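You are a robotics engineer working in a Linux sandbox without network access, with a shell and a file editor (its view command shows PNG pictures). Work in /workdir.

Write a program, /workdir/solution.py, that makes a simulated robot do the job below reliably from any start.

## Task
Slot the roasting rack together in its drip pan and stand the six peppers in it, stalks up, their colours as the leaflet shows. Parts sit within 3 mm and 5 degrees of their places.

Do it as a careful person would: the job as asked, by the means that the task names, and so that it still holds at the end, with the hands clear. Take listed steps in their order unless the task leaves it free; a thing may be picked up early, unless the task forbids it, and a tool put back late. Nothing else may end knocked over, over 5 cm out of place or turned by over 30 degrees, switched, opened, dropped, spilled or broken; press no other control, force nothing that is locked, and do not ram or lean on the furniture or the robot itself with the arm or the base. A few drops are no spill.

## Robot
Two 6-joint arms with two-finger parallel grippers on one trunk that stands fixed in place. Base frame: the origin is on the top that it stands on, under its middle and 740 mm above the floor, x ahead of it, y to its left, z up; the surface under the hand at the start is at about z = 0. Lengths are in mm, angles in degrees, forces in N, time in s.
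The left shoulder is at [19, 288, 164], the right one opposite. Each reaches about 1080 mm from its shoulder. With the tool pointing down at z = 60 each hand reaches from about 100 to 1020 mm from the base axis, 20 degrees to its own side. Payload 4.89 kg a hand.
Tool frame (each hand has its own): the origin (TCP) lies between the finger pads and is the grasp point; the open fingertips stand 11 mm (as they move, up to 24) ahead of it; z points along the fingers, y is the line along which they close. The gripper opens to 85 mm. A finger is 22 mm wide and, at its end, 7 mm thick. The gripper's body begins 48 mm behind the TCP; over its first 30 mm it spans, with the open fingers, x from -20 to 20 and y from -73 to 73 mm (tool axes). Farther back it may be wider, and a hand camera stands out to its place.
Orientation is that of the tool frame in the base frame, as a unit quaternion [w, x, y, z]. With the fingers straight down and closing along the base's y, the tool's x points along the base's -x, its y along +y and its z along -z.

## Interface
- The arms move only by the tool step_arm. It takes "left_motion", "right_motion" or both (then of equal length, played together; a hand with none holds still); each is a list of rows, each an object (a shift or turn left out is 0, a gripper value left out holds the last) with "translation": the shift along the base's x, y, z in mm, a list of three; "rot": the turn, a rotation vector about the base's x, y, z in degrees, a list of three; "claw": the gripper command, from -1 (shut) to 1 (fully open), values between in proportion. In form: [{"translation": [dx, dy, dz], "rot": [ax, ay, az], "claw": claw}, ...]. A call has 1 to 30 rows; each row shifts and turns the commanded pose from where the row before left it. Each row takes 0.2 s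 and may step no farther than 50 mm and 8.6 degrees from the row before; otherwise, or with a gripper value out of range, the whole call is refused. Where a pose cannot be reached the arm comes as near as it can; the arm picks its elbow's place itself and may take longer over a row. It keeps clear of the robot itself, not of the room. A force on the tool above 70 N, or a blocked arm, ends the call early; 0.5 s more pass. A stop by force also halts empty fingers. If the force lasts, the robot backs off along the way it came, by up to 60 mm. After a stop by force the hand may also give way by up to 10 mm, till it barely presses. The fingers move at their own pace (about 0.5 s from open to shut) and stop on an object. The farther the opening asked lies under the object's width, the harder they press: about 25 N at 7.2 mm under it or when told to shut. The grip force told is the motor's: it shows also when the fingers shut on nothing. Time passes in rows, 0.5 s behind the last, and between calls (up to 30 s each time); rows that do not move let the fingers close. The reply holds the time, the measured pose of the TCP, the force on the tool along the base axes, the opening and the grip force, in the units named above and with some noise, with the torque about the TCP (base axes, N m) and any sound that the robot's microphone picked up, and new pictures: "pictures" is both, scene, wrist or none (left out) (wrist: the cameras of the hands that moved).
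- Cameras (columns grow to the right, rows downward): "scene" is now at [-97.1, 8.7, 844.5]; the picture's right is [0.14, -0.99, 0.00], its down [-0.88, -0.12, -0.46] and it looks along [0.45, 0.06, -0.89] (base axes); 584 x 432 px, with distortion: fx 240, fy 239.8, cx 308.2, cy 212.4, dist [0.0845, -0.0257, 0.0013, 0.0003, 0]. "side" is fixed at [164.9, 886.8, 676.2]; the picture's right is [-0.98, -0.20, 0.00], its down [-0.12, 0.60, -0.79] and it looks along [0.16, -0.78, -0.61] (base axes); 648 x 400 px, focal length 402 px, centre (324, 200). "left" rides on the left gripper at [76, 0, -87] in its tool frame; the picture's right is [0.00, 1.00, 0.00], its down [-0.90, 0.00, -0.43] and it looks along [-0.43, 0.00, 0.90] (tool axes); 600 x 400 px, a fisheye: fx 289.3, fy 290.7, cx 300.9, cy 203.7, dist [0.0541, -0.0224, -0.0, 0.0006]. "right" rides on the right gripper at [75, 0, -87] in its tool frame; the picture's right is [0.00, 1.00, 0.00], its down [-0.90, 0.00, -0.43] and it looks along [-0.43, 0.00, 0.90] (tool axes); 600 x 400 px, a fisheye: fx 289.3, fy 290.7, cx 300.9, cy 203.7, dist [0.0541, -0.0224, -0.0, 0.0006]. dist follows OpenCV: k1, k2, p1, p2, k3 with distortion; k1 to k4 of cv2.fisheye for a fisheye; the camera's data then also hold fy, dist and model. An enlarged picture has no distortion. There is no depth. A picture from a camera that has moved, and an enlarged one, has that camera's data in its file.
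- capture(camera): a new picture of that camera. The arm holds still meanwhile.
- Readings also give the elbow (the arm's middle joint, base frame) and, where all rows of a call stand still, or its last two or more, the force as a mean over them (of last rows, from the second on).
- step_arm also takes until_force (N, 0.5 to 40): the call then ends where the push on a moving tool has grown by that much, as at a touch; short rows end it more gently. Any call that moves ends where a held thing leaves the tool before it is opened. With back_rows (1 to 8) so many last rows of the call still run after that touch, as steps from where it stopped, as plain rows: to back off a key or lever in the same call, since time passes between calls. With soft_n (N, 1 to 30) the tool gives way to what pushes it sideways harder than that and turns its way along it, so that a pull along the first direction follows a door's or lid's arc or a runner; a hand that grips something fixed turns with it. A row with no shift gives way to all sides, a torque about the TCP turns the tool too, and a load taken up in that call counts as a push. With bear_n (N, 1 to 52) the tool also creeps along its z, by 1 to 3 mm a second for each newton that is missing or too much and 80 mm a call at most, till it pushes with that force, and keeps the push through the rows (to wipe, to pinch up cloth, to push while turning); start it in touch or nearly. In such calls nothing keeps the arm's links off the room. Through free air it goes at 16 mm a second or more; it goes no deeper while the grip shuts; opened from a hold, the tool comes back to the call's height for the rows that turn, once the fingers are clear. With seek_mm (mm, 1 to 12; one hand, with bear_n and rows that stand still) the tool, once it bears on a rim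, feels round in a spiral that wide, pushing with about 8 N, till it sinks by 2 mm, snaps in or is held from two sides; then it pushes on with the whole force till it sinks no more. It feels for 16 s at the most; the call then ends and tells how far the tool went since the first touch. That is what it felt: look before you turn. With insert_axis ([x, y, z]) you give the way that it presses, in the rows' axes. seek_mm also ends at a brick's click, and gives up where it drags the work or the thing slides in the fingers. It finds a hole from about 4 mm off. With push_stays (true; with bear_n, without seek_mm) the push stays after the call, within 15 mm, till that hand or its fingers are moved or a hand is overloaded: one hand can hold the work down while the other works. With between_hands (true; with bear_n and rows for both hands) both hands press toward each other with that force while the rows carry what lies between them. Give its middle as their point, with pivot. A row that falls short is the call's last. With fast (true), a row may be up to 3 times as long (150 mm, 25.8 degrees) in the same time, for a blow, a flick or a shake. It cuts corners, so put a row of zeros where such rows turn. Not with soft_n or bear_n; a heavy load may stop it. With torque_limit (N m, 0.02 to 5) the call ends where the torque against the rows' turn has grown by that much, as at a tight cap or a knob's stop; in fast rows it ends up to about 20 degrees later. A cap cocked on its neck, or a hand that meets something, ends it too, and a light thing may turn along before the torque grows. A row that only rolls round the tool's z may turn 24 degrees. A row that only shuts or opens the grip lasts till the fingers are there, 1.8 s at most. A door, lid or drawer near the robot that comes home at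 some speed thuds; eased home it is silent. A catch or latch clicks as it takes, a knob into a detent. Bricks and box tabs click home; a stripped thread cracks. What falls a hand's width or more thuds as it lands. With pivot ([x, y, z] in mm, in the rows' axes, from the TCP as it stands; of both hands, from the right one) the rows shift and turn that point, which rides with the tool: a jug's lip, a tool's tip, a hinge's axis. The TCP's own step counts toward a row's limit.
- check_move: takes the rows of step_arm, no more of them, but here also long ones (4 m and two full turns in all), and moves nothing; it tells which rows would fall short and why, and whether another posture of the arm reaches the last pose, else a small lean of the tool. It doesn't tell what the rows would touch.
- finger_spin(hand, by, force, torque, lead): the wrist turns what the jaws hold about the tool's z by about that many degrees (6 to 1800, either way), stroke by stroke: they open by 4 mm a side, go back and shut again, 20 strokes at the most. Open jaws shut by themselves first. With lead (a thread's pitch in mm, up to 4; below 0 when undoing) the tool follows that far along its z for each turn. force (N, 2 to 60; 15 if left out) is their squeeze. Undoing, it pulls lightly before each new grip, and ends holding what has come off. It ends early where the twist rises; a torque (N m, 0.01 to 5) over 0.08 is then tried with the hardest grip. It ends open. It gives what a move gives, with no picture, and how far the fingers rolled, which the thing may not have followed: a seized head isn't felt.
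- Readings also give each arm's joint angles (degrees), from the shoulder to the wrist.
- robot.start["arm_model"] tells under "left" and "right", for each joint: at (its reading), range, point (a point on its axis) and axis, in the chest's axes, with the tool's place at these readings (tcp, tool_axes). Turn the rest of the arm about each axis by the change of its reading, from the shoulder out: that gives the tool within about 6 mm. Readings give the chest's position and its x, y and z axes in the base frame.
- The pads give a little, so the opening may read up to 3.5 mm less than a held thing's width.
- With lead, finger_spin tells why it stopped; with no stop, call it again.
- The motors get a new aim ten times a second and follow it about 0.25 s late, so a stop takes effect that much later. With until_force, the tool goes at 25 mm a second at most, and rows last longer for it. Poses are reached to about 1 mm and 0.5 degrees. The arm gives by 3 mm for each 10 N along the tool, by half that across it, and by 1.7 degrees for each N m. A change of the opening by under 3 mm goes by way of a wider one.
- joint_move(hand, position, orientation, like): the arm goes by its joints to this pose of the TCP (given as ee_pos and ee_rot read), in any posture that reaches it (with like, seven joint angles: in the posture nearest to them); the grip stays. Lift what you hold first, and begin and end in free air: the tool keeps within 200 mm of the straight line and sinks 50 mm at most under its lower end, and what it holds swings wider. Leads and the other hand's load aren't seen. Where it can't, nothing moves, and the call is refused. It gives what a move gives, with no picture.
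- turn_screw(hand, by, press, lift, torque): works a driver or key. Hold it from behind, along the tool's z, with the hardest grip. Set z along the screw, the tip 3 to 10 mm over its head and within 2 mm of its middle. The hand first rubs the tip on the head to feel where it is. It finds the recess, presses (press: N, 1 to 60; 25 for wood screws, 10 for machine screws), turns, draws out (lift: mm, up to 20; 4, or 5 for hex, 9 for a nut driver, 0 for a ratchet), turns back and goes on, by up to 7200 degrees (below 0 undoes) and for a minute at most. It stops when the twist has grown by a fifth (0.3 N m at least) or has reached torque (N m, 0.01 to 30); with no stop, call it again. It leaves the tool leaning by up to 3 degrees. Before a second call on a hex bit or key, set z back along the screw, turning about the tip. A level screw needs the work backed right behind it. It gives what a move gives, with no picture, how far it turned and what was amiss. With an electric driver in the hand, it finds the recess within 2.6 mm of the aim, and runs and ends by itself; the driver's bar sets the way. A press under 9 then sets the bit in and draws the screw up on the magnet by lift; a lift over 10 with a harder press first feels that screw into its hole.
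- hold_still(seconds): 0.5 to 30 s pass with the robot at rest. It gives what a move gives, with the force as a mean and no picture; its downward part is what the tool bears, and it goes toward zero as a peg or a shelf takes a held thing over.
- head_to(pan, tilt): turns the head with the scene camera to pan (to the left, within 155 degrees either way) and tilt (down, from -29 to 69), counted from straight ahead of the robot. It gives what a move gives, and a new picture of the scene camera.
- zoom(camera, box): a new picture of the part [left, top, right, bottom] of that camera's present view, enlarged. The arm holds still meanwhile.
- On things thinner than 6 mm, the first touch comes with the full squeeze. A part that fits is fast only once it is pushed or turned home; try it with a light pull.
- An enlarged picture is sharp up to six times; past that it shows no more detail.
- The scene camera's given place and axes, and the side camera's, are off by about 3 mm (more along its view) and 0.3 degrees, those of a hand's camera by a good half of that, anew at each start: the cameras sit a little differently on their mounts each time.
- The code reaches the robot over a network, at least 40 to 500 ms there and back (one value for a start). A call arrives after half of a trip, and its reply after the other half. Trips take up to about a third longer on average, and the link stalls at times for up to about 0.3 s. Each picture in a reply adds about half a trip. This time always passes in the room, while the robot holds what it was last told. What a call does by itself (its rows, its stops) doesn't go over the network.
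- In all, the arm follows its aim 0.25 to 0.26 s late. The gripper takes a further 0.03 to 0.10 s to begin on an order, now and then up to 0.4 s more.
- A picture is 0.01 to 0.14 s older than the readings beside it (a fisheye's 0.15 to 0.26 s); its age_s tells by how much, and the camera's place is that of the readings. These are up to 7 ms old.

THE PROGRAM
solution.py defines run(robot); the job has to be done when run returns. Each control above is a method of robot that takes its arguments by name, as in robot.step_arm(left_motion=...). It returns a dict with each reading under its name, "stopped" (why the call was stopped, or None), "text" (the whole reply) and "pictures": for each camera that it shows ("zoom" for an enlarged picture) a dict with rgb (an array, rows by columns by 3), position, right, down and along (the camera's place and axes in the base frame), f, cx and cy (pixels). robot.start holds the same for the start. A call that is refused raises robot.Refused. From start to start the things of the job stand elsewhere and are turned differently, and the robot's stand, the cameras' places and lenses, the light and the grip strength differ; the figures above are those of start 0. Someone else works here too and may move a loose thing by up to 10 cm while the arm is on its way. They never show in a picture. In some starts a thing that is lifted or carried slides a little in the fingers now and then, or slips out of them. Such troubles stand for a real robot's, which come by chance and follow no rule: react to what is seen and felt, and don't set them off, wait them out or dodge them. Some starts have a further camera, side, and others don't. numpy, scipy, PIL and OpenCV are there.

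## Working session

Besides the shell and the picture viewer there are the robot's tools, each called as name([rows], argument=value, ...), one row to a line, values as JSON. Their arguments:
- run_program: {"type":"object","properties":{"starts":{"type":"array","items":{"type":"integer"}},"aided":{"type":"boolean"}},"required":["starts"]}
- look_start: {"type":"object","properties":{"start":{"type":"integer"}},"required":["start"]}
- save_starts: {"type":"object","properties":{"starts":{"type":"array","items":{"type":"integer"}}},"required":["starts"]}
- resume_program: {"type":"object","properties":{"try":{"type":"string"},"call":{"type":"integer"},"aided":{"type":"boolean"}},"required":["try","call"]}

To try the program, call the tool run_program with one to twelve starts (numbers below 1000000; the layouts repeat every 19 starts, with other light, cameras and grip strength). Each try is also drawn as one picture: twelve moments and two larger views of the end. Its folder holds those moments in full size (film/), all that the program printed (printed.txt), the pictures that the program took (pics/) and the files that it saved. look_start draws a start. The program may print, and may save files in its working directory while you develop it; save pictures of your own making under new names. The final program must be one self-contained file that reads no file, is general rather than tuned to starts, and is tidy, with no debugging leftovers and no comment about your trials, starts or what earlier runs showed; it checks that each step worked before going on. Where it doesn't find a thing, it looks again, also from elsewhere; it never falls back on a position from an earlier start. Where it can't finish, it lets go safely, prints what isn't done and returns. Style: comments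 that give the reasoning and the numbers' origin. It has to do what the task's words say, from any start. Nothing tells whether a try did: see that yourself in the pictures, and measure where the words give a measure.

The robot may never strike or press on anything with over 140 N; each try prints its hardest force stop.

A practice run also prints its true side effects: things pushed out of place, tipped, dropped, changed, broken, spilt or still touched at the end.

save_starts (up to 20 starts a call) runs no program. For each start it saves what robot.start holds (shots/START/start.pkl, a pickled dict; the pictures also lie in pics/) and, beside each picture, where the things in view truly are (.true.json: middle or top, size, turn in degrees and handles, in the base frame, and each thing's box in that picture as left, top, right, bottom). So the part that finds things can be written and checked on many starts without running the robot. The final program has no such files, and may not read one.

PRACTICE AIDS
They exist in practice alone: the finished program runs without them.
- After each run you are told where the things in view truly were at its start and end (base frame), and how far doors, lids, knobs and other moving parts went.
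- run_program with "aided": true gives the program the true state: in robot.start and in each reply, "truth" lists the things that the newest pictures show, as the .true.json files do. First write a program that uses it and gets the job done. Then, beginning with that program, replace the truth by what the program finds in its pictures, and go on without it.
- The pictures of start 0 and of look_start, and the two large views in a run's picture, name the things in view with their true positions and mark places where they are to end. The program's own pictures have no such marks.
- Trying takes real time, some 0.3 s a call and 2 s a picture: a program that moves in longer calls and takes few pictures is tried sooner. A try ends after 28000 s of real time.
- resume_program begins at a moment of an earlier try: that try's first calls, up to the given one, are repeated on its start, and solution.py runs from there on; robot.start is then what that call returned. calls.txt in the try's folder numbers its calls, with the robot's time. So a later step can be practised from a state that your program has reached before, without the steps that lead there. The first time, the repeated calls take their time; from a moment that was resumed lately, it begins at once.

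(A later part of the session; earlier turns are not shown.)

```bash
cd /workdir; ls; ls runs; wc -l src/* dev/*; cat src/10_geom.py src/20_kin.py
```

```text
all.txt
dev
pics
runs
shots
solution.py
src
start0
002_start0
003_start0
004_start2
005_start2
006_start2
007_start0
008_start0
009_start0
010_start0
011_start0
  118 src/10_geom.py
  215 src/20_kin.py
  111 src/30_hand.py
   57 src/40_parts.py
  118 dev/aid1.py
   34 dev/base0.py
   53 dev/fitself.py
   26 dev/kin0.py
   32 dev/look1.py
   11 dev/mont.py
   26 dev/rect.py
   18 dev/t_kin.py
   20 dev/t_plan.py
  839 total
import itertools

import cv2
import numpy as np
from scipy import ndimage
from scipy.spatial.transform import Rotation

# --------------------------------------------------------------------------------------------
# Poses. Lengths are in mm and angles in degrees; a pose is a 4 x 4 matrix.
# --------------------------------------------------------------------------------------------

UP = np.array([0.0, 0.0, 1.0])
DOWN = np.diag([-1.0, 1.0, -1.0, 1.0])  # fingers straight down, closing along y


def shift(x=0.0, y=0.0, z=0.0):
    pose = np.eye(4)
    pose[:3, 3] = x, y, z
    return pose


def turn(x=0.0, y=0.0, z=0.0):
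    pose = np.eye(4)
    pose[:3, :3] = cv2.Rodrigues(np.radians([x, y, z]))[0]
    return pose


def inverse(pose):
    back = np.eye(4)
    back[:3, :3] = pose[:3, :3].T
    back[:3, 3] = -pose[:3, :3].T @ pose[:3, 3]
    return back


def apply(pose, points):
    return np.asarray(points, float) @ pose[:3, :3].T + pose[:3, 3]


def unit(vector):
    vector = np.asarray(vector, float)
    return vector / np.maximum(np.linalg.norm(vector, axis=-1, keepdims=True), 1e-9)


def frame(origin, z_axis, x_hint):
    """The pose with this z axis whose x axis comes nearest to the hint."""
    z_axis = unit(z_axis)
    y_axis = unit(np.cross(z_axis, x_hint))
    pose = shift(*origin)
    pose[:3, :3] = np.stack([np.cross(y_axis, z_axis), y_axis, z_axis], 1)
    return pose


def difference(start, end):
    """The shift and the rotation vector, along the base's axes, from one pose to another."""
    rotation = Rotation.from_matrix(end[:3, :3] @ start[:3, :3].T)
    return end[:3, 3] - start[:3, 3], rotation.as_rotvec(degrees=True)


def apart(start, end):
    """The distance and the angle between two poses."""
    step, spin = difference(start, end)
    return float(np.linalg.norm(step)), float(np.linalg.norm(spin))


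def moved(pose, step, spin=(0.0, 0.0, 0.0)):
    """The pose shifted along the base's axes and turned about its own origin."""
    new = turn(*spin) @ pose
    new[:3, 3] = pose[:3, 3] + step
    return new


def raised(pose, height):
    return shift(z=height) @ pose


def line(start, end, step_mm, step_deg):
    """Evenly spaced poses after start, up to and including end."""
    step, spin = difference(start, end)
    count = int(np.ceil(max(np.linalg.norm(step) / step_mm, np.linalg.norm(spin) / step_deg, 1e-6)))
    return [moved(start, step * k / count, spin * k / count) for k in range(1, count + 1)]


def heading(pose):
    return float(np.degrees(np.arctan2(pose[1, 0], pose[0, 0])))


def lean(pose):
    """How far the pose's z axis is from pointing straight up."""
    return float(np.degrees(np.arccos(np.clip(pose[2, 2], -1.0, 1.0))))


def box(pose, x, y, z):
    """A solid box, given by its spans in the frame of pose, as (centre pose, half sizes)."""
    spans = np.array([x, y, z], float)
    return pose @ shift(*spans.mean(1)), np.abs(spans[:, 1] - spans[:, 0]) / 2


def box_distance(points, boxes):
    """The signed distance from each point to the nearest of the boxes."""
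    nearest = np.full(points.shape[:-1], 1e4)
    for pose, half in boxes:
        out = np.abs((points - pose[:3, 3]) @ pose[:3, :3]) - half
        inside = np.minimum(out.max(-1), 0.0)
        nearest = np.minimum(nearest, np.linalg.norm(np.maximum(out, 0.0), axis=-1) + inside)
    return nearest


def hidden(eye, points, boxes):
    """Which of the points one of the boxes hides from the eye."""
    blocked = np.zeros(len(points), bool)
    for pose, half in boxes:
        origin = (eye - pose[:3, 3]) @ pose[:3, :3]
        ray = (points - eye) @ pose[:3, :3]
        ray[np.abs(ray) < 1e-9] = 1e-9
        low, high = (-half - origin) / ray, (half - origin) / ray
        enter, leave = np.minimum(low, high).max(1), np.maximum(low, high).min(1)
        blocked |= (enter < leave) & (enter < 1.0) & (leave > 0.0)
    return blocked


# --------------------------------------------------------------------------------------------
# The arms: kinematics and clearance. The link lengths and joint ranges are those of
# robot.start["arm_model"]; the left arm is the right one mirrored in y.
# --------------------------------------------------------------------------------------------

SHOULDER = np.array([60.0, -420.0, 164.0])
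UPPER_ARM, FOREARM, WRIST_OFFSET, WRIST_LINK, TOOL_LENGTH = 425.0, 392.0, 134.0, 100.0, 242.0
MIRROR = {"right": np.array([1.0, 1.0, 1.0]), "left": np.array([1.0, -1.0, 1.0])}
# Some degrees inside the real ranges; joint 5 also stays off 0, where the wrist is singular.
JOINT_LOW = np.array([-165.0, -90.0, 14.0, -60.0, 14.0, -170.0])
JOINT_HIGH = np.array([165.0, 105.0, 160.0, 267.0, 164.0, 170.0])
# Folded up over its own base, where an idle arm is out of the other's way and of the head's view.
PARKED = np.array([-12.0, -22.0, 82.0, 60.0, 90.0, 0.0])

CAMERA_IN_TOOL = frame([76.0, 0.0, -87.0], [-0.43, 0.0, 0.903], [0.0, 1.0, 0.0])
FULL_OPENING = 85.0

LINKS = ("base", "shoulder", "upper", "elbow", "fore", "wrist1", "wrist2", "wrist3", "palm",
         "knuckles", "tips", "camera")
LINK_RADII = np.array([60.0, 60.0, 50.0, 55.0, 38.0, 40.0, 40.0, 40.0, 40.0, 22.0, 12.0, 20.0])
# The head's mast: its clamp at the origin, the bracket and the pole behind it.
MAST = np.array([[[0.0, 0.0, 0.0], [0.0, 0.0, 70.0]], [[20.0, 0.0, 80.0], [-100.0, 0.0, 80.0]],
                 [[-100.0, 0.0, 80.0], [-100.0, 0.0, 850.0]]])
MAST_RADII = np.array([55.0, 40.0, 40.0])
SELF_PAIRS = np.array([(a, b) for a in range(3) for b in range(5, 12)]
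                      + [(0, 4), (1, 4), (4, 9), (4, 10), (4, 11)])
# check_move lets these capsules come to about 40 mm of each other, and the controller stops there.
SELF_MARGIN = 44.0


def skeleton(side, joints):
    """For rows of joint angles: the tool poses, and the ends of one capsule for each of LINKS."""
    q = np.radians(np.atleast_2d(joints)).T[:, :, None]
    out = np.concatenate([np.cos(q[0]), np.sin(q[0]), 0 * q[0]], 1)
    across = np.cross(UP, out)
    upper = out * np.sin(q[1]) + UP * np.cos(q[1])
    fore = out * np.sin(q[1] + q[2]) + UP * np.cos(q[1] + q[2])
    pitch = q[1] + q[2] - q[3]
    link = out * np.cos(pitch) - UP * np.sin(pitch)
    z = across * np.cos(q[4]) - np.cross(link, across) * np.sin(q[4])
    x = -link * np.cos(q[5]) - np.cross(z, link) * np.sin(q[5])
    y = np.cross(z, x)
    base = SHOULDER + 0 * out
    shoulder = base + 138 * across
    elbow = base + 7 * across + UPPER_ARM * upper
    wrist1 = elbow + FOREARM * fore
    wrist2 = wrist1 + (WRIST_OFFSET - 7) * across
    wrist3 = wrist2 + WRIST_LINK * link
    tcp = wrist3 + TOOL_LENGTH * z
    capsules = np.array([
        (base - 164 * UP, base + 20 * UP), (shoulder - 100 * across, shoulder + 20 * across),
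        (shoulder, shoulder + 400 * upper), (elbow + 20 * across, elbow + 140 * across),
        (elbow + 10 * fore, elbow + 390 * fore), (wrist1 - 20 * across, wrist1 + 120 * across),
        (wrist2 - 10 * link, wrist2 + 110 * link), (wrist3 - 20 * z, wrist3 + 100 * z),
        (wrist3 + 100 * z, tcp - 95 * z), (tcp - 65 * z - 50 * y, tcp - 65 * z + 50 * y),
        (tcp - 42 * y, tcp + 42 * y), (tcp + 82 * x - 98 * z, tcp + 30 * x - 130 * z)])
    sign = MIRROR[side]
    poses = np.tile(np.eye(4), (len(tcp), 1, 1))
    poses[:, :3] = np.stack([x, y * sign[1], z, tcp], 2) * sign[:, None]
    return poses, capsules.transpose(2, 0, 1, 3) * sign


def solve_joints(side, pose):
    """The joint angles, elbow up and wrist unflipped, that give this tool pose, or None."""
    sign = MIRROR[side]
    x, z = pose[:3, 0] * sign, pose[:3, 2] * sign
    wrist = pose[:3, 3] * sign - TOOL_LENGTH * z - SHOULDER
    radius = np.hypot(wrist[0], wrist[1])
    if radius < WRIST_OFFSET + 15:
        return None
    pan = np.arctan2(wrist[1], wrist[0]) - np.arcsin(WRIST_OFFSET / radius)
    out = np.array([np.cos(pan), np.sin(pan), 0.0])
    across = np.array([-out[1], out[0], 0.0])
    pitch = np.arctan2(-z @ out, -z[2])
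    link = out * np.cos(pitch) - UP * np.sin(pitch)
    reach, height = (wrist - WRIST_LINK * link) @ out, wrist[2] - WRIST_LINK * link[2]
    cosine = (reach ** 2 + height ** 2 - UPPER_ARM ** 2 - FOREARM ** 2) / (2 * UPPER_ARM * FOREARM)
    if abs(cosine) > 1:
        return None
    bend = np.arccos(cosine)
    lift = np.arctan2(reach, height) - np.arctan2(FOREARM * np.sin(bend), UPPER_ARM + FOREARM * cosine)
    side_axis = np.array([z[1] * link[2] - z[2] * link[1], z[2] * link[0] - z[0] * link[2],
                          z[0] * link[1] - z[1] * link[0]])
    joints = np.degrees([pan, lift, bend, lift + bend - pitch, np.arccos(np.clip(z @ across, -1, 1)),
                         np.arctan2(-x @ side_axis, -x @ link)])
    joints[3] = (joints[3] + 76) % 360 - 76
    return joints if np.all(joints >= JOINT_LOW) and np.all(joints <= JOINT_HIGH) else None


def segment_distance(first, second):
    """The distances between segments, each given by its two ends in the second last axis."""
    u, v = first[..., 1, :] - first[..., 0, :], second[..., 1, :] - second[..., 0, :]
    w = first[..., 0, :] - second[..., 0, :]
    uu, vv, uv = (u * u).sum(-1) + 1e-9, (v * v).sum(-1) + 1e-9, (u * v).sum(-1)
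    uw, vw = (u * w).sum(-1), (v * w).sum(-1)
    s = np.clip((uv * vw - vv * uw) / (uu * vv - uv * uv + 1e-6), 0, 1)
    t = np.clip((uv * s + vw) / vv, 0, 1)
    s = np.clip((uv * t - uw) / uu, 0, 1)
    return np.linalg.norm(w + s[..., None] * u - t[..., None] * v, axis=-1)


def finger_pivot(opening):
    """Where a finger hinges on its 57.5 mm link, along the tool's z; its tip is 44.5 mm farther.

    This gives the stated 11 mm ahead of the TCP when open and 24 mm when shut."""
    return -77.5 + np.sqrt(57.5 ** 2 - (opening / 2 - 5.7) ** 2)


def fingertip(opening):
    return finger_pivot(opening) + 44.5


def gripper_balls(opening):
    """The gripper at this opening as balls (x, y, z, radius) in the tool frame."""
    gap, pivot = opening / 2, finger_pivot(opening)
    share = 1 - opening / FULL_OPENING
    balls = [(x, gap + 3.7, z, 3.7) for x in (-7.5, 0, 7.5)
             for z in np.linspace(pivot + 8, pivot + 41.5, 7)]
    # The outer linkage runs from the finger's heel over the knuckle to the palm.
    corners = np.array([[gap + 8, pivot + 4], [gap + 25, pivot - 6],
                        [63 - 8 * share, -87 + 23 * share], [31, -84]])
    for a, b in zip(corners, corners[1:]):
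        balls += [(x, y, z, 8.0) for x in (-7, 7) for y, z in np.linspace(a, b, 4)]
    balls += [(x, y, z, 6.0) for x in (-14, 0, 14)
              for y, z in np.linspace([gap + 7.5, pivot], [13, -77], 6)]
    balls += [(x, -y, z, r) for x, y, z, r in balls]
    balls += [(x, y, -80, 17.0) for x in (-12, 12) for y in (-24, 0, 24)]
    balls += [(0, 0, -105, 42.0), (0, 0, -135, 40.0), (-42, 0, -113, 26.0), (83, 0, -100, 22.0),
              (55, 0, -120, 12.0)]
    return np.array(balls, float)


def body_clearance(side, capsules, other):
    """How far an arm keeps from itself, the mast and the other arm's capsules, less the margin."""
    own = (segment_distance(capsules[:, SELF_PAIRS[:, 0]], capsules[:, SELF_PAIRS[:, 1]])
           - LINK_RADII[SELF_PAIRS].sum(1))
    own[:, -1] += 10  # the camera may come nearer to its own forearm
    fixed, radii = np.concatenate([MAST, other]), np.concatenate([MAST_RADII, LINK_RADII])
    rest = segment_distance(capsules[:, 1:, None], fixed) - radii - LINK_RADII[1:, None]
    return np.minimum(own.min(1), rest.min((1, 2)) + 8) - SELF_MARGIN


def room_clearance(poses, capsules, balls, boxes):
    """How far the hand's balls keep from the table and the boxes.

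    The arm's links count as 20 mm thicker, and keep over the cloths that lie about (60 mm high)."""
    points = np.einsum("nij,mj->nmi", poses[:, :3, :3], balls[:, :3]) + poses[:, None, :3, 3]
    low, high = points.min((0, 1)) - 90, points.max((0, 1)) + 90
    near = [(pose, half) for pose, half in boxes
            if np.all(np.abs(pose[:3, 3] - (low + high) / 2)
                      < (high - low) / 2 + np.abs(pose[:3, :3]) @ half)]
    hand = np.minimum(box_distance(points, near), points[..., 2]) - balls[:, 3]
    along = np.linspace(0, 1, 6)[:, None]
    links = capsules[:, 3:8, :1] * (1 - along) + capsules[:, 3:8, 1:] * along
    tall = [(pose, half) for pose, half in boxes if pose[2, 3] + np.abs(pose[2, :3]) @ half > 55]
    arm = np.minimum(box_distance(links, tall), links[..., 2] - 55) - LINK_RADII[3:8, None] - 20
    return np.minimum(hand.min(1), arm.min((1, 2)))


def joint_steps(start, end, step):
    """Evenly spaced joint angles after start; the big joints swing the hand most, so count more."""
    count = int(np.ceil(np.abs((end - start) * [2, 2, 1.6, 1, 1, 0.7]).max() / step + 1e-6))
    return np.linspace(start, end, count + 1)[1:]


def find_path(start, goal, clearance):
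    """Corner points of a clear way through joint space (two random trees that meet), or None.

    Start and goal may be nearer to things than the way between them has to keep."""
    ends = np.array([start, goal])
    slack = np.minimum(clearance(ends) - 2.0, 0.0)

    def free(a, b):
        steps = joint_steps(a, b, 2.5)
        away = np.abs(steps[:, None] - ends).max(2)
        allowed = (slack * np.clip(1.5 - away / 12.0, 0, 1)).min(1)
        return all(np.all(clearance(steps[k::4]) >= allowed[k::4]) for k in range(min(4, len(steps))))

    if free(start, goal):
        return [start, goal]
    random = np.random.default_rng(0)
    low = np.maximum(ends.min(0) - [30, 45, 55, 55, 40, 30], JOINT_LOW)
    high = np.minimum(ends.max(0) + [30, 15, 20, 40, 40, 30], JOINT_HIGH)
    trees = [[[start]], [[goal]]]
    for attempt in range(500):
        grown, other = trees[attempt % 2], trees[1 - attempt % 2]
        aim = random.uniform(low, high)
        branch = min(grown, key=lambda b: np.linalg.norm(b[-1] - aim))
        aim = branch[-1] + (aim - branch[-1]) * min(1.0, random.uniform(15, 70) / np.linalg.norm(aim - branch[-1]))
        if clearance(aim[None])[0] < 0 or not free(branch[-1], aim):
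            continue
        grown.append(branch + [aim])
        meet = min(other, key=lambda b: np.linalg.norm(b[-1] - aim))
        if free(aim, meet[-1]):
            path = (grown[-1] + meet[::-1])[::1 - 2 * (attempt % 2)]
            return shorten(path, free, random)
    return None


def shorten(path, free, random):
    """Cuts the corners of a path wherever the straight way is clear."""
    for _ in range(25):
        if len(path) < 3:
            break
        i, j = sorted(random.choice(len(path) - 1, 2, replace=False))
        a, b = (path[k] + (path[k + 1] - path[k]) * random.uniform() for k in (i, j))
        if free(a, b):
            path = path[:i + 1] + [a, b] + path[j + 1:]
    kept = [path[0]]
    for k in range(1, len(path) - 1):
        if not free(kept[-1], path[k + 1]):
            kept.append(path[k])
    return kept + [path[-1]]
```

```bash
cd /workdir; cat src/30_hand.py src/40_parts.py
```

```text
# --------------------------------------------------------------------------------------------
# Moving one hand
# --------------------------------------------------------------------------------------------

class Setback(Exception):
    """A step did not work out; the caller looks again and tries anew."""


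class Hand:
    def __init__(self, robot, side):
        self.robot, self.side = robot, side
        self.other = None
        self.load = np.zeros((0, 4))  # what it carries, as balls in the tool frame
        self.mount = np.eye(4)  # from the camera's stated place to its true one, in the tool frame
        self.note(robot.start)
        self.aim = self.pose  # the commanded pose, from which the rows of the next call count

    def note(self, reply):
        w, x, y, z = reply[self.side + "_ee_rot"]
        self.pose = shift(*reply[self.side + "_ee_pos"])
        self.pose[:3, :3] = Rotation.from_quat([x, y, z, w]).as_matrix()
        self.joints = np.delete(np.array(reply[self.side + "_joint angles"], float), 2)
        self.opening = float(reply[self.side + "_width"])
        self.force = np.array(reply[self.side + "_wrist_force"], float)
        self.reply = reply

    def rows(self, start, poses):
        steps = [difference(a, b) for a, b in zip([start] + poses, poses)]
        return [{"translation": step.tolist(), "rot": spin.tolist()} for step, spin in steps]

    def play(self, poses, opening=None, **options):
        """Moves through the poses, one to a row. Returns why it stopped early, or None."""
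        for first in range(0, len(poses), 30):
            part = poses[first:first + 30]
            rows = self.rows(self.aim, part)
            if opening is not None:
                rows[0]["claw"] = float(np.clip(2 * opening / FULL_OPENING - 1, -1, 1))
            reply = self.robot.step_arm(**{self.side + "_motion": rows}, **options)
            self.note(reply)
            distance, angle = apart(self.pose, part[-1])
            if reply["stopped"] or distance > 8 or angle > 4:
                self.aim = self.pose
                return reply["stopped"] or "fell short"
            self.aim = part[-1]
        return None

    def rest(self, rows=3):
        """Lets the arm settle; the force then read is a mean."""
        self.play([self.aim] * rows)

    def set_opening(self, opening):
        self.play([self.aim] * 4, opening)

    def go(self, goal, step=25.0):
        """A straight move through free air."""
        problem = self.play(line(self.aim, goal, step, step / 5) + [goal])
        if problem:
            raise Setback(f"the {self.side} hand was stopped: {problem}")

    def go_exactly(self, goal, step=15.0):
        """A straight move, followed by corrections of what the readings show to be left."""
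        self.go(goal, step)
        for _ in range(6):
            step, spin = difference(self.pose, goal)
            if np.linalg.norm(step * [1, 1, 0.5]) < 0.55 and np.linalg.norm(spin) < 0.35:
                break
            self.go(moved(self.aim, 0.7 * step, 0.7 * spin))

    def clearance(self, joints, boxes, margin, opening=None, load=None, other=None):
        """The room that is left, beyond the margins, at each row of joint angles."""
        poses, capsules = skeleton(self.side, joints)
        balls = np.vstack([gripper_balls(self.opening if opening is None else opening),
                           self.load if load is None else load])
        others = skeleton(self.other.side, self.other.joints if other is None else other)[1][0]
        return np.minimum(body_clearance(self.side, capsules, others),
                          room_clearance(poses, capsules, balls, boxes) - margin)

    def reaches(self, poses, boxes, margin, **state):
        """The least clearance along straight moves through the poses; below 0 it can't be done."""
        path = poses[:1] + [p for a, b in zip(poses, poses[1:]) for p in line(a, b, 12.0, 6.0)]
        joints = []
        for pose in path:
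            joints.append(solve_joints(self.side, pose))
            if joints[-1] is None:
                return -np.inf
        if len(joints) > 1 and np.abs(np.diff(joints, axis=0)).max() > 30:
            return -np.inf
        return float(self.clearance(np.array(joints), boxes, margin, **state).min())

    def travel(self, joints, boxes, opening=None):
        """Goes to these joint angles on a way that keeps 15 mm off everything."""
        widest = max(self.opening, opening or 0.0)
        path = find_path(self.joints, joints, lambda q: self.clearance(q, boxes, 15.0, widest))
        if path is None:
            raise Setback(f"no clear way for the {self.side} arm")
        fine = np.vstack([joint_steps(a, b, 0.5) for a, b in zip(path, path[1:])])
        # Rows of at most 45 mm and 8 degrees; with a load, slower and with a gentle start and end.
        pace = 0.6 if len(self.load) else 1.0
        poses, last, goal = [], self.aim, skeleton(self.side, joints)[0][0]
        for pose in skeleton(self.side, fine)[0]:
            step = pose[:3, 3] - last[:3, 3]
            angle = np.degrees(np.arccos(np.clip((np.sum(pose[:3, :3] * last[:3, :3]) - 1) / 2, -1, 1)))
            ease = min(1.0, 0.4 + 0.3 * len(poses), 0.4 + np.linalg.norm(goal[:3, 3] - pose[:3, 3]) / 80)
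            if max(np.linalg.norm(step) / 38, angle / 7) >= pace * ease:
                poses += line(last, pose, 48.0, 8.4)
                last = pose
        problem = self.play(poses + line(last, goal, 48.0, 8.4) + [goal], opening)
        if problem:
            raise Setback(f"the {self.side} hand was stopped on its way: {problem}")


# --------------------------------------------------------------------------------------------
# The parts, as measured in enlarged hand-camera pictures. Each has its origin in the middle of
# its underside, x along its length and z up; a pepper has it at its tip, with z to the stalk.
# --------------------------------------------------------------------------------------------

SHEET = 4.0  # thickness of the ends and rails
PAN_FLOOR, SOCKET_TOP, SOCKET_X = 5.0, 25.0, 95.0
END_SHOULDER, END_HEIGHT, NOTCH_Y = 60.0, 82.0, 54.0
RAIL_HEIGHT = 32.0
RACK_TOP = PAN_FLOOR + END_SHOULDER  # ends and rails are flush here and carry the plate
PLATE_THICKNESS, FIN_TOP = 3.0, 28.0
HOLES = [(x, y) for y in (32.0, -32.0) for x in (-56.0, 0.0, 56.0)]
HOLE_RADIUS = 14.9
BOARD_TOP = 10.0
# A pepper's radius along its axis, from the tip to the calyx.
PEPPER_Z = np.array([0.0, 2.0, 5.0, 10.0, 18.0, 26.0, 38.0, 48.0, 58.0, 64.0, 70.0, 74.0, 76.0])
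PEPPER_RADIUS = np.array([0.5, 3.5, 5.7, 7.9, 10.0, 11.6, 13.0, 14.2, 15.5, 16.0, 15.3, 13.0, 9.0])
PEPPER_SEAT = 53.5  # where it is as wide as a hole

SOLIDS = {
    "pan": [((-125, 125), (-85, 85), (0, PAN_FLOOR))]
    + [((-125, 125), (s * 80, s * 85), (0, 10)) for s in (-1, 1)]
    + [((s * 120, s * 125), (-85, 85), (0, 10)) for s in (-1, 1)]
    + [((s * 87.5, s * 102.5), (t * 32, t * 73.5), (0, SOCKET_TOP)) for s in (-1, 1) for t in (-1, 1)],
    "end": [((-68, 68), (-2, 2), (0, END_SHOULDER)), ((-16, 16), (-2, 2), (END_SHOULDER, END_HEIGHT))],
    "rail": [((-110, 110), (-2, 2), (0, RAIL_HEIGHT))],
    "plate": [((-108, 108), (-64, 64), (0, PLATE_THICKNESS)), ((-24, 24), (-3, 3), (0, FIN_TOP))],
    "pepper": [((-9, 9), (-9, 9), (0, 20)), ((-13, 13), (-13, 13), (20, 48)),
               ((-15, 15), (-15, 15), (48, 76)), ((-4, 4), (-4, 4), (76, 94))],
    "pepper board": [((-135, 135), (-125, 125), (0, BOARD_TOP))]
    + [((-45, 135), (s * 119, s * 125), (0, 24)) for s in (-1, 1)]
    + [((x - 3, x + 3), (-125, 125), (0, 24)) for x in (-42, 132)]
    + [((x - 9, x + 9), (-50, 50), (0, 22)) for x in (-115, -68)],
    "rack board": [((-125, 125), (-125, 125), (0, BOARD_TOP))]
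    + [((-60, 60), (y - 9, y + 9), (0, 22)) for y in (-100, -52)],
}


class Part:
    def __init__(self, kind, pose, colour=None):
        self.kind, self.pose, self.colour = kind, pose, colour

    def boxes(self):
        return [box(self.pose, *spans) for spans in SOLIDS[self.kind]]

    def balls(self):
        """The part as balls (x, y, z, radius) in its own frame, for when it is carried."""
        if self.kind == "pepper":
            heights = np.array([6.0, 14.0, 24.0, 36.0, 48.0, 62.0])
            radii = np.interp(heights, PEPPER_Z, PEPPER_RADIUS)
            return np.array([(0, 0, z, r) for z, r in zip(heights, radii)] + [(0, 0, 88, 6)])
        spans = SOLIDS[self.kind][0]
        axes = [np.linspace(low + 1.5, high - 1.5, int(np.ceil((high - low) / 16)) + (high - low > 5))
                for low, high in spans]
        return np.array([(*point, 1.5) for point in itertools.product(*axes)])
```

```bash
cd /workdir; cat dev/aid1.py dev/t_plan.py dev/rect.py dev/mont.py dev/look1.py
```

```text
import pickle,time
def true_pose(t):
    n=t['name']; c=np.array(t['centre'],float)
    if 'pepper' in n and 'board' not in n: return shift(*c)@turn(z=t['yaw'])@turn(y=t['tilt'])@shift(z=-47.5)
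    return shift(c[0],c[1],t['foot_top_z'][0])@turn(z=t['yaw'])
class Aid:
    def __init__(s,robot):
        s.robot=robot; s.hands={k:Hand(robot,k) for k in('left','right')}
        s.hands['left'].other=s.hands['right']; s.hands['right'].other=s.hands['left']
        s.parts=[]; s.fixed=[]; s.log=[]
        T={}
        for t in robot.start['truth']: T[t['name'],tuple(t['centre'])]=t
        kinds={'drip pan':'pan','rack end':'end','rack rail':'rail','holed plate':'plate','pepper board':'pepper board','rack board':'rack board'}
        for t in T.values():
            n=t['name']
            if n in kinds: s.parts.append(Part(kinds[n],true_pose(t)))
            elif n.endswith('pepper'): s.parts.append(Part('pepper',true_pose(t),n.split()[0]))
            elif 'leaflet' in n:
                L=shift(*t['centre'][:2],0)@turn(z=t['yaw']+90)@shift(-96,0,0)
                s.fixed+=[box(L@turn(y=35),(0,150),(-212,212),(0,325)),box(L,(185,400),(-1500,1500),(0,1500))]
        if not s.of('rack board'):
            r=min(s.of('rail'),key=lambda p:p.pose[0,3]); s.parts.append(Part('rack board',r.pose@shift(0,100,-10)))
    def of(s,k): return [p for p in s.parts if p.kind==k]
    def boxes(s,*skip): return s.fixed+[b for p in s.parts if p not in skip for b in p.boxes()]
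    def truth(s,tag,name):
        r=s.robot.capture(camera='scene')
        print(tag,[(t['centre'],t['yaw'],t['tilt']) for t in r['truth'] if (name in t['name'] or 'pan' in t['name']) and 'board' not in t['name'] and abs(t['centre'][1]-150)<200])
    def snap(s,h,tag,box=None,**kw):
        r=s.robot.capture(camera=h.side) if box is None else s.robot.zoom(camera=h.side,box=box)
        s.log.append(dict(tag=tag,hand=h.side,pic=r['pictures'][h.side if box is None else 'zoom'],pose=h.pose,opening=h.opening,truth=r.get('truth'),**kw)); return r
    def grasps(s,part):
        if part.kind=='end':
            for f in(0,180): yield 0,turn(z=f)@shift(z=END_HEIGHT-12)@DOWN,24
        if part.kind=='plate':
            for f in(0,180): yield 0,turn(z=f)@shift(z=FIN_TOP+1.5)@DOWN,26
        if part.kind=='rail':
            for f in(0,180):
                for off in(0,15,30,45,60,75):
                    for tilt in(0,-20,20,-35,35,-50,50):
                        for o in {off,-off}:
                            yield abs(off)+abs(tilt)*.5,turn(z=f)@shift(o,0,14.5+24.4*np.cos(np.radians(tilt))+11*abs(np.sin(np.radians(tilt))))@shift(-12*np.tan(np.radians(-tilt))*0.6)@turn(y=tilt)@DOWN,24
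        if part.kind=='pepper':
            z=part.pose[:3,2]; F=inverse(part.pose)@frame(part.pose[:3,3],z,UP)
            for tilt in(45,38,52):
                for f in(0,180):
                    yield abs(tilt-45)+f/20,F@shift(1,0,64)@turn(y=tilt)@DOWN@turn(z=f)@shift(z=-15),39
    def plan(s,part,targets,lift,hover):
        best=[]; B=s.boxes(part)
        for cost,G,op in sorted(s.grasps(part),key=lambda g:g[0]):
            if best and cost>min(b[0] for b in best): break
            for h in s.hands.values():
                pick=part.pose@G; pre=pick@shift(z=-50)
                load=part.balls(); load[:,:3]=apply(inverse(G),load[:,:3])
                kw=dict(opening=op,other=PARKED)
                c=h.reaches([pre,pick,raised(pick,lift)],B,0.0,**kw)
                if c<0: continue
                for T in targets:
                    place=T@G
                    c2=min(h.reaches([raised(place,hover),place],B,0.0,**kw),h.reaches([place,place@shift(z=-50)],B,0,**kw))
                    if c2<0: continue
                    dq=np.abs(solve_joints(h.side,pick)-solve_joints(h.side,place)).sum()
                    best.append((cost+dq/30+max(0,6-c2)*3,h,G,op,T,load,c,c2))
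        return min(best,key=lambda b:b[0]) if best else None
    def watch(s,tag,r,held=None):
        for t in r['truth']:
            n=t['name']; k={'drip pan':'pan','rack end':'end','rack rail':'rail','holed plate':'plate','pepper board':'pepper board','rack board':'rack board'}.get(n) or ('pepper' if n.endswith('pepper') else None)
            if not k: continue
            c=np.array(t['centre']); mid=dict(pan=12.5,end=41,rail=16,plate=14,pepper=47.5).get(k,11)
            c_of=lambda p: apply(p.pose,[0,0,mid])
            cand=[p for p in s.of(k) if k!='pepper' or p.colour==n.split()[0]]
            others=[np.array(u['centre']) for u in r['truth'] if u['name']==n and u is not t]
            cand=[p for p in cand if not any(np.linalg.norm(c_of(p)-o)<5 for o in others)] or cand
            p=min(cand,key=lambda p:np.linalg.norm(c_of(p)-c)); d=c-c_of(p); dt=t['tilt']-lean(p.pose)
            if np.linalg.norm(d)>2.6 or abs(dt)>2:
                print('  !!',tag,n,'held' if p is held else '','off by',d.round(),'now',c,t['yaw'],t['tilt'],'t=%.0f'%s.hands['left'].reply['time_s'])
                if p is not held: p.pose=true_pose(t)
    def move(s,part,targets_of,lift,hover,name):
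        pan=s.of('pan')[0]
        for attempt in range(3):
            s.watch('before',s.robot.capture(camera='scene')); targets=targets_of(pan.pose); old=part.pose
            t0=time.process_time(); pl=s.plan(part,targets,lift,hover)
            if pl is None: print('NO PLAN',name); return
            cost,h,G,op,T,load,c,c2=pl; T=inverse(pan.pose)@T
            print('==',name,h.side,'cost %.0f clear %.1f %.1f'%(cost,c,c2),'G',G[:3,3].round(),G[:3,2].round(2),'plan s %.1f'%(time.process_time()-t0))
            if np.abs(h.other.joints-PARKED).max()>3: h.other.travel(PARKED,s.boxes())
            pick=part.pose@G; pre=pick@shift(z=-50)
            h.travel(solve_joints(h.side,pre),s.boxes(),op); s.watch('pre',s.snap(h,name+' pre'))
            if part.pose is old: break
        h.go_exactly(pick); h.set_opening(26 if part.kind=='pepper' else 0); w=h.opening; s.snap(h,name+' grip')
        h.go(raised(pick,lift),10); h.load=load; part.pose=h.pose@inverse(G); s.watch('lifted',s.snap(h,name+' lifted'),part)
        try: h.travel(solve_joints(h.side,raised(pan.pose@T@G,hover)),s.boxes(part))
        except Setback as e:
            print('  !! LOST',e); s.robot.hold_still(seconds=1); h.load=np.zeros((0,4)); h.travel(PARKED,s.boxes(part)); s.watch('lost',s.robot.capture(camera='scene')); return
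        part.pose=h.pose@inverse(G); r=s.snap(h,name+' hover'); s.watch('hover',r,part); place=pan.pose@T@G
        top=dict(end=20,rail=32,plate=22,pepper=12)[part.kind]
        h.go_exactly(raised(place,top+2.5),6); h.rest(5); f1=h.force
        r=h.play(line(h.aim,raised(h.aim,-(top+2)),1.0,5),until_force=1.5); a=difference(place,h.pose)[0].round(1)
        h.rest(4); print('   width %.1f->%.1f stop'%(w,h.opening),bool(r),a,(h.force-f1).round(1),h.reply[h.side+'_wrist_torque'])
        s.snap(h,name+' placed')
        h.set_opening(h.opening+5); h.set_opening(op); h.load=np.zeros((0,4)); part.pose=pan.pose@T
        h.go(h.pose@shift(z=-50),12); s.watch('after',s.snap(h,name+' left'))
def run(robot):
    a=Aid(robot); pan=a.of('pan')[0]; P=pan.pose
    try:
        for h in a.hands.values(): h.travel(PARKED,a.boxes())
        for e,sx in zip(sorted(a.of('end'),key=lambda p:-p.pose[1,3]),(-1,1)):
            a.move(e,lambda P:[P@shift(sx*95,0,5)@turn(z=f) for f in(90,-90)],35,40,'end')
        for e,sy in zip(sorted(a.of('rail'),key=lambda p:-p.pose[0,3]),(1,-1)):
            a.move(e,lambda P:[P@shift(0,sy*54,33)@turn(z=f) for f in(0,180)],50,45,'rail')
        a.move(a.of('plate')[0],lambda P:[P@shift(0,0,65)@turn(z=f) for f in(0,180)],50,35,'plate')
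        free=list(a.of('pepper'))
        for (x,y),c in zip(HOLES,'green yellow red red yellow green'.split()):
            e=[p for p in free if p.colour==c][0]; free.remove(e)
            a.move(e,lambda P:[P@shift(x,y,68-PEPPER_SEAT)@turn(z=f) for f in range(0,360,15)],60,65,c)
        for h in a.hands.values(): h.travel(PARKED,a.boxes())
        print('FINAL',[(t['name'][:8],t['centre'][2],t['tilt']) for t in robot.capture(camera='scene')['truth'] if 'tilt' in t])
    finally: pickle.dump(a.log,open('log.pkl','wb'))
import glob,json,sys
exec(open('solution.py').read())
class FR:
    def __init__(s,k):
        s.start=pickle.load(open(f'shots/{k}/start.pkl','rb')); s.start['truth']=[t for f in glob.glob(f'shots/{k}/pics/*.true.json') for t in json.load(open(f))['things']]
for k in map(int,sys.argv[1:]):
    a=Aid(FR(k)); P=a.of('pan')[0].pose; o=[]
    if not a.of('pepper board'): a.parts.append(Part('pepper board',max(a.of('end'),key=lambda p:p.pose[1,3]).pose@shift(0,-115,-10)@turn(z=-90)))
    def mv(e,T,l,h):
        t=time.time(); pl=a.plan(e,T,l,h)
        if pl is None: o.append('NONE'); e.pose=T[0]; return
        cost,h,G,op,T,load,c,c2=pl; e.pose=T; o.append('%s%d'%(h.side[0],cost)+('(%d,%d)'%(G[0,3],np.degrees(np.arcsin(G[0,2]))) if e.kind=='rail' else '')+('c%.0f/%.0f'%(c,c2) if e.kind=='pepper' else ''))
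    for e,sx in zip(sorted(a.of('end'),key=lambda p:-p.pose[1,3]),(-1,1)): mv(e,[P@shift(sx*95,0,5)@turn(z=f) for f in(90,-90)],35,40)
    for e,sy in zip(sorted(a.of('rail'),key=lambda p:-p.pose[0,3]),(1,-1)): mv(e,[P@shift(0,sy*54,33)@turn(z=f) for f in(0,180)],50,45)
    mv(a.of('plate')[0],[P@shift(0,0,65)@turn(z=f) for f in(0,180)],50,35)
    free=list(a.of('pepper'))
    for (x,y),c in zip(HOLES,'green yellow red red yellow green'.split()):
        e=[p for p in free if p.colour==c][0]; free.remove(e)
        mv(e,[P@shift(x,y,68-PEPPER_SEAT)@turn(z=f) for f in range(0,360,15)],60,65)
    print(k,*o,flush=True)
import numpy as np,cv2
def project(pic,P):
    d=np.asarray(P,float)-pic['position']
    x,y,z=d@pic['right'],d@pic['down'],d@pic['along']
    m=pic.get('model')
    if m=='fisheye':
        r=np.hypot(x,y);th=np.arctan2(r,z);k=pic['dist'];t2=th*th
        s=th*(1+t2*(k[0]+t2*(k[1]+t2*(k[2]+t2*k[3]))))/np.maximum(r,1e-9);a,b=x*s,y*s
    else:
        a,b=x/z,y/z
        if m=='radial':
            k=pic['dist'];r2=a*a+b*b;s=1+r2*(k[0]+r2*(k[1]+r2*k[4]))
            a,b=a*s+2*k[2]*a*b+k[3]*(r2+2*a*a),b*s+k[2]*(r2+2*b*b)+2*k[3]*a*b
    return np.stack([pic['cx']+pic['f']*a,pic['cy']+pic.get('fy',pic['f'])*b],-1)
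def rect(pic,o,ex,ey,ur,vr,s=6,grid=10,gain=1.0,off=-0.5):
    u=np.arange(ur[0],ur[1],1/s);v=np.arange(vr[1],vr[0],-1/s)
    P=np.array(o,float)+u[None,:,None]*np.array(ex,float)+v[:,None,None]*np.array(ey,float)
    uv=(project(pic,P)+off).astype(np.float32)
    im=cv2.remap(pic['rgb'],uv[...,0],uv[...,1],cv2.INTER_CUBIC)
    if gain!=1: im=np.clip(255*(im/255.)**(1/gain),0,255).astype(np.uint8)
    if grid:
        for g in range(int(np.ceil(ur[0]/grid))*grid,int(ur[1]),grid):
            x=int(round((g-ur[0])*s)); im[::6,x]=(0,255,255); cv2.putText(im,str(g),(x+1,10),0,0.35,(0,255,0))
        for g in range(int(np.ceil(vr[0]/grid+1e-6))*grid,int(vr[1]),grid):
            y=int(round((vr[1]-g)*s)); im[y,::6]=(0,255,255); cv2.putText(im,str(g),(0,y-1),0,0.35,(0,255,0))
    return im
import cv2,numpy as np
def mont(ims,cols,out,labels=None,scale=1.0):
    ims=[cv2.resize(i,None,fx=scale,fy=scale,interpolation=cv2.INTER_AREA if scale<1 else cv2.INTER_CUBIC) if scale!=1 else i.copy() for i in ims]
    h=max(i.shape[0] for i in ims);w=max(i.shape[1] for i in ims)
    rows=(len(ims)+cols-1)//cols
    M=np.zeros((rows*h,cols*w,3),np.uint8)
    for k,i in enumerate(ims):
        i=np.ascontiguousarray(i)
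        if labels: cv2.putText(i,str(labels[k]),(4,14),0,0.5,(255,255,0),1)
        M[k//cols*h:k//cols*h+i.shape[0],k%cols*w:k%cols*w+i.shape[1]]=i
    cv2.imwrite(out,M[...,::-1])

def camview(h,a,target,dist,az,el,roll=(0,180,90,-90),B=None):
    d=-np.array([np.cos(np.radians(el))*np.cos(np.radians(az)),np.cos(np.radians(el))*np.sin(np.radians(az)),np.sin(np.radians(el))])
    for r in roll:
        C=frame(np.array(target)-d*dist,d,np.cross(d,UP) if el<89 else [0,1,0])@turn(z=r)@turn(x=-12)
        T=C@inverse(CAMERA_IN_TOOL)
        if h.reaches([T],B or a.boxes(),8)>0:
            h.travel(solve_joints(h.side,T),B or a.boxes()); h.rest(); return True
    print('no view',target,az,el); return False
def zoomat(a,h,tag,target,size):
    C=h.pose@CAMERA_IN_TOOL; d=apply(inverse(C),target); th=np.arctan2(np.hypot(*d[:2]),d[2]); uv=np.array([300.9,203.7])+289.3*th*(1+.054*th*th)*unit(d[:2])
    s=size/2; a.snap(h,tag,[int(uv[0]-s),int(uv[1]-s),int(uv[0]+s),int(uv[1]+s)])
def run(robot):
    a=Aid(robot); P=a.of('pan')[0].pose; L,R=a.hands['left'],a.hands['right']
    try:
        for h in a.hands.values(): h.travel(PARKED,a.boxes())
        for part,G,H,O in((max(a.of('rail'),key=lambda p:p.pose[0,3]),shift(z=39)@DOWN,R,L),(a.of('plate')[0],shift(z=29)@DOWN,L,R)):
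            if H.reaches([part.pose@G],a.boxes(part),0,opening=24)<0: G=turn(z=180)@G
            pick=part.pose@G
            H.travel(solve_joints(H.side,raised(pick,50)),a.boxes(),24); H.go_exactly(pick); H.set_opening(0); H.go(raised(pick,60),10)
            load=part.balls(); load[:,:3]=apply(inverse(G),load[:,:3]); H.load=load
            show=moved(pick,np.array([330,0 if H is R else 150,330])-pick[:3,3])
            show=moved(show,0,[0,0,90]) if part.kind=='rail' else moved(show,0,[-50,0,0])
            H.travel(solve_joints(H.side,show),a.boxes(part)); H.rest(); T=H.pose@inverse(G); old=part.pose; part.pose=T
            ts=[apply(T,[s*95,0,8 if part.kind=='rail' else 0]) for s in(-1,1)]; t=max(ts,key=lambda p:p[0]-p[1]*2)
            if part.kind=='rail':
                if camview(O,a,t,190,90,10): zoomat(a,O,'notch',t,100); a.log[-1]['T']=T
            else:
                if camview(O,a,t,190,-90,0): zoomat(a,O,'slot',t,100); a.log[-1]['T']=T; a.snap(O,'under',T=T)
            O.travel(PARKED,a.boxes()); part.pose=old
            H.travel(solve_joints(H.side,raised(pick,40)),a.boxes(part)); H.go_exactly(raised(pick,16)); H.go(raised(pick,1),5); H.set_opening(24); H.load=np.zeros((0,4)); H.go(raised(pick,50)); H.travel(PARKED,a.boxes())
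    finally: pickle.dump(a.log,open('log.pkl','wb'))
```

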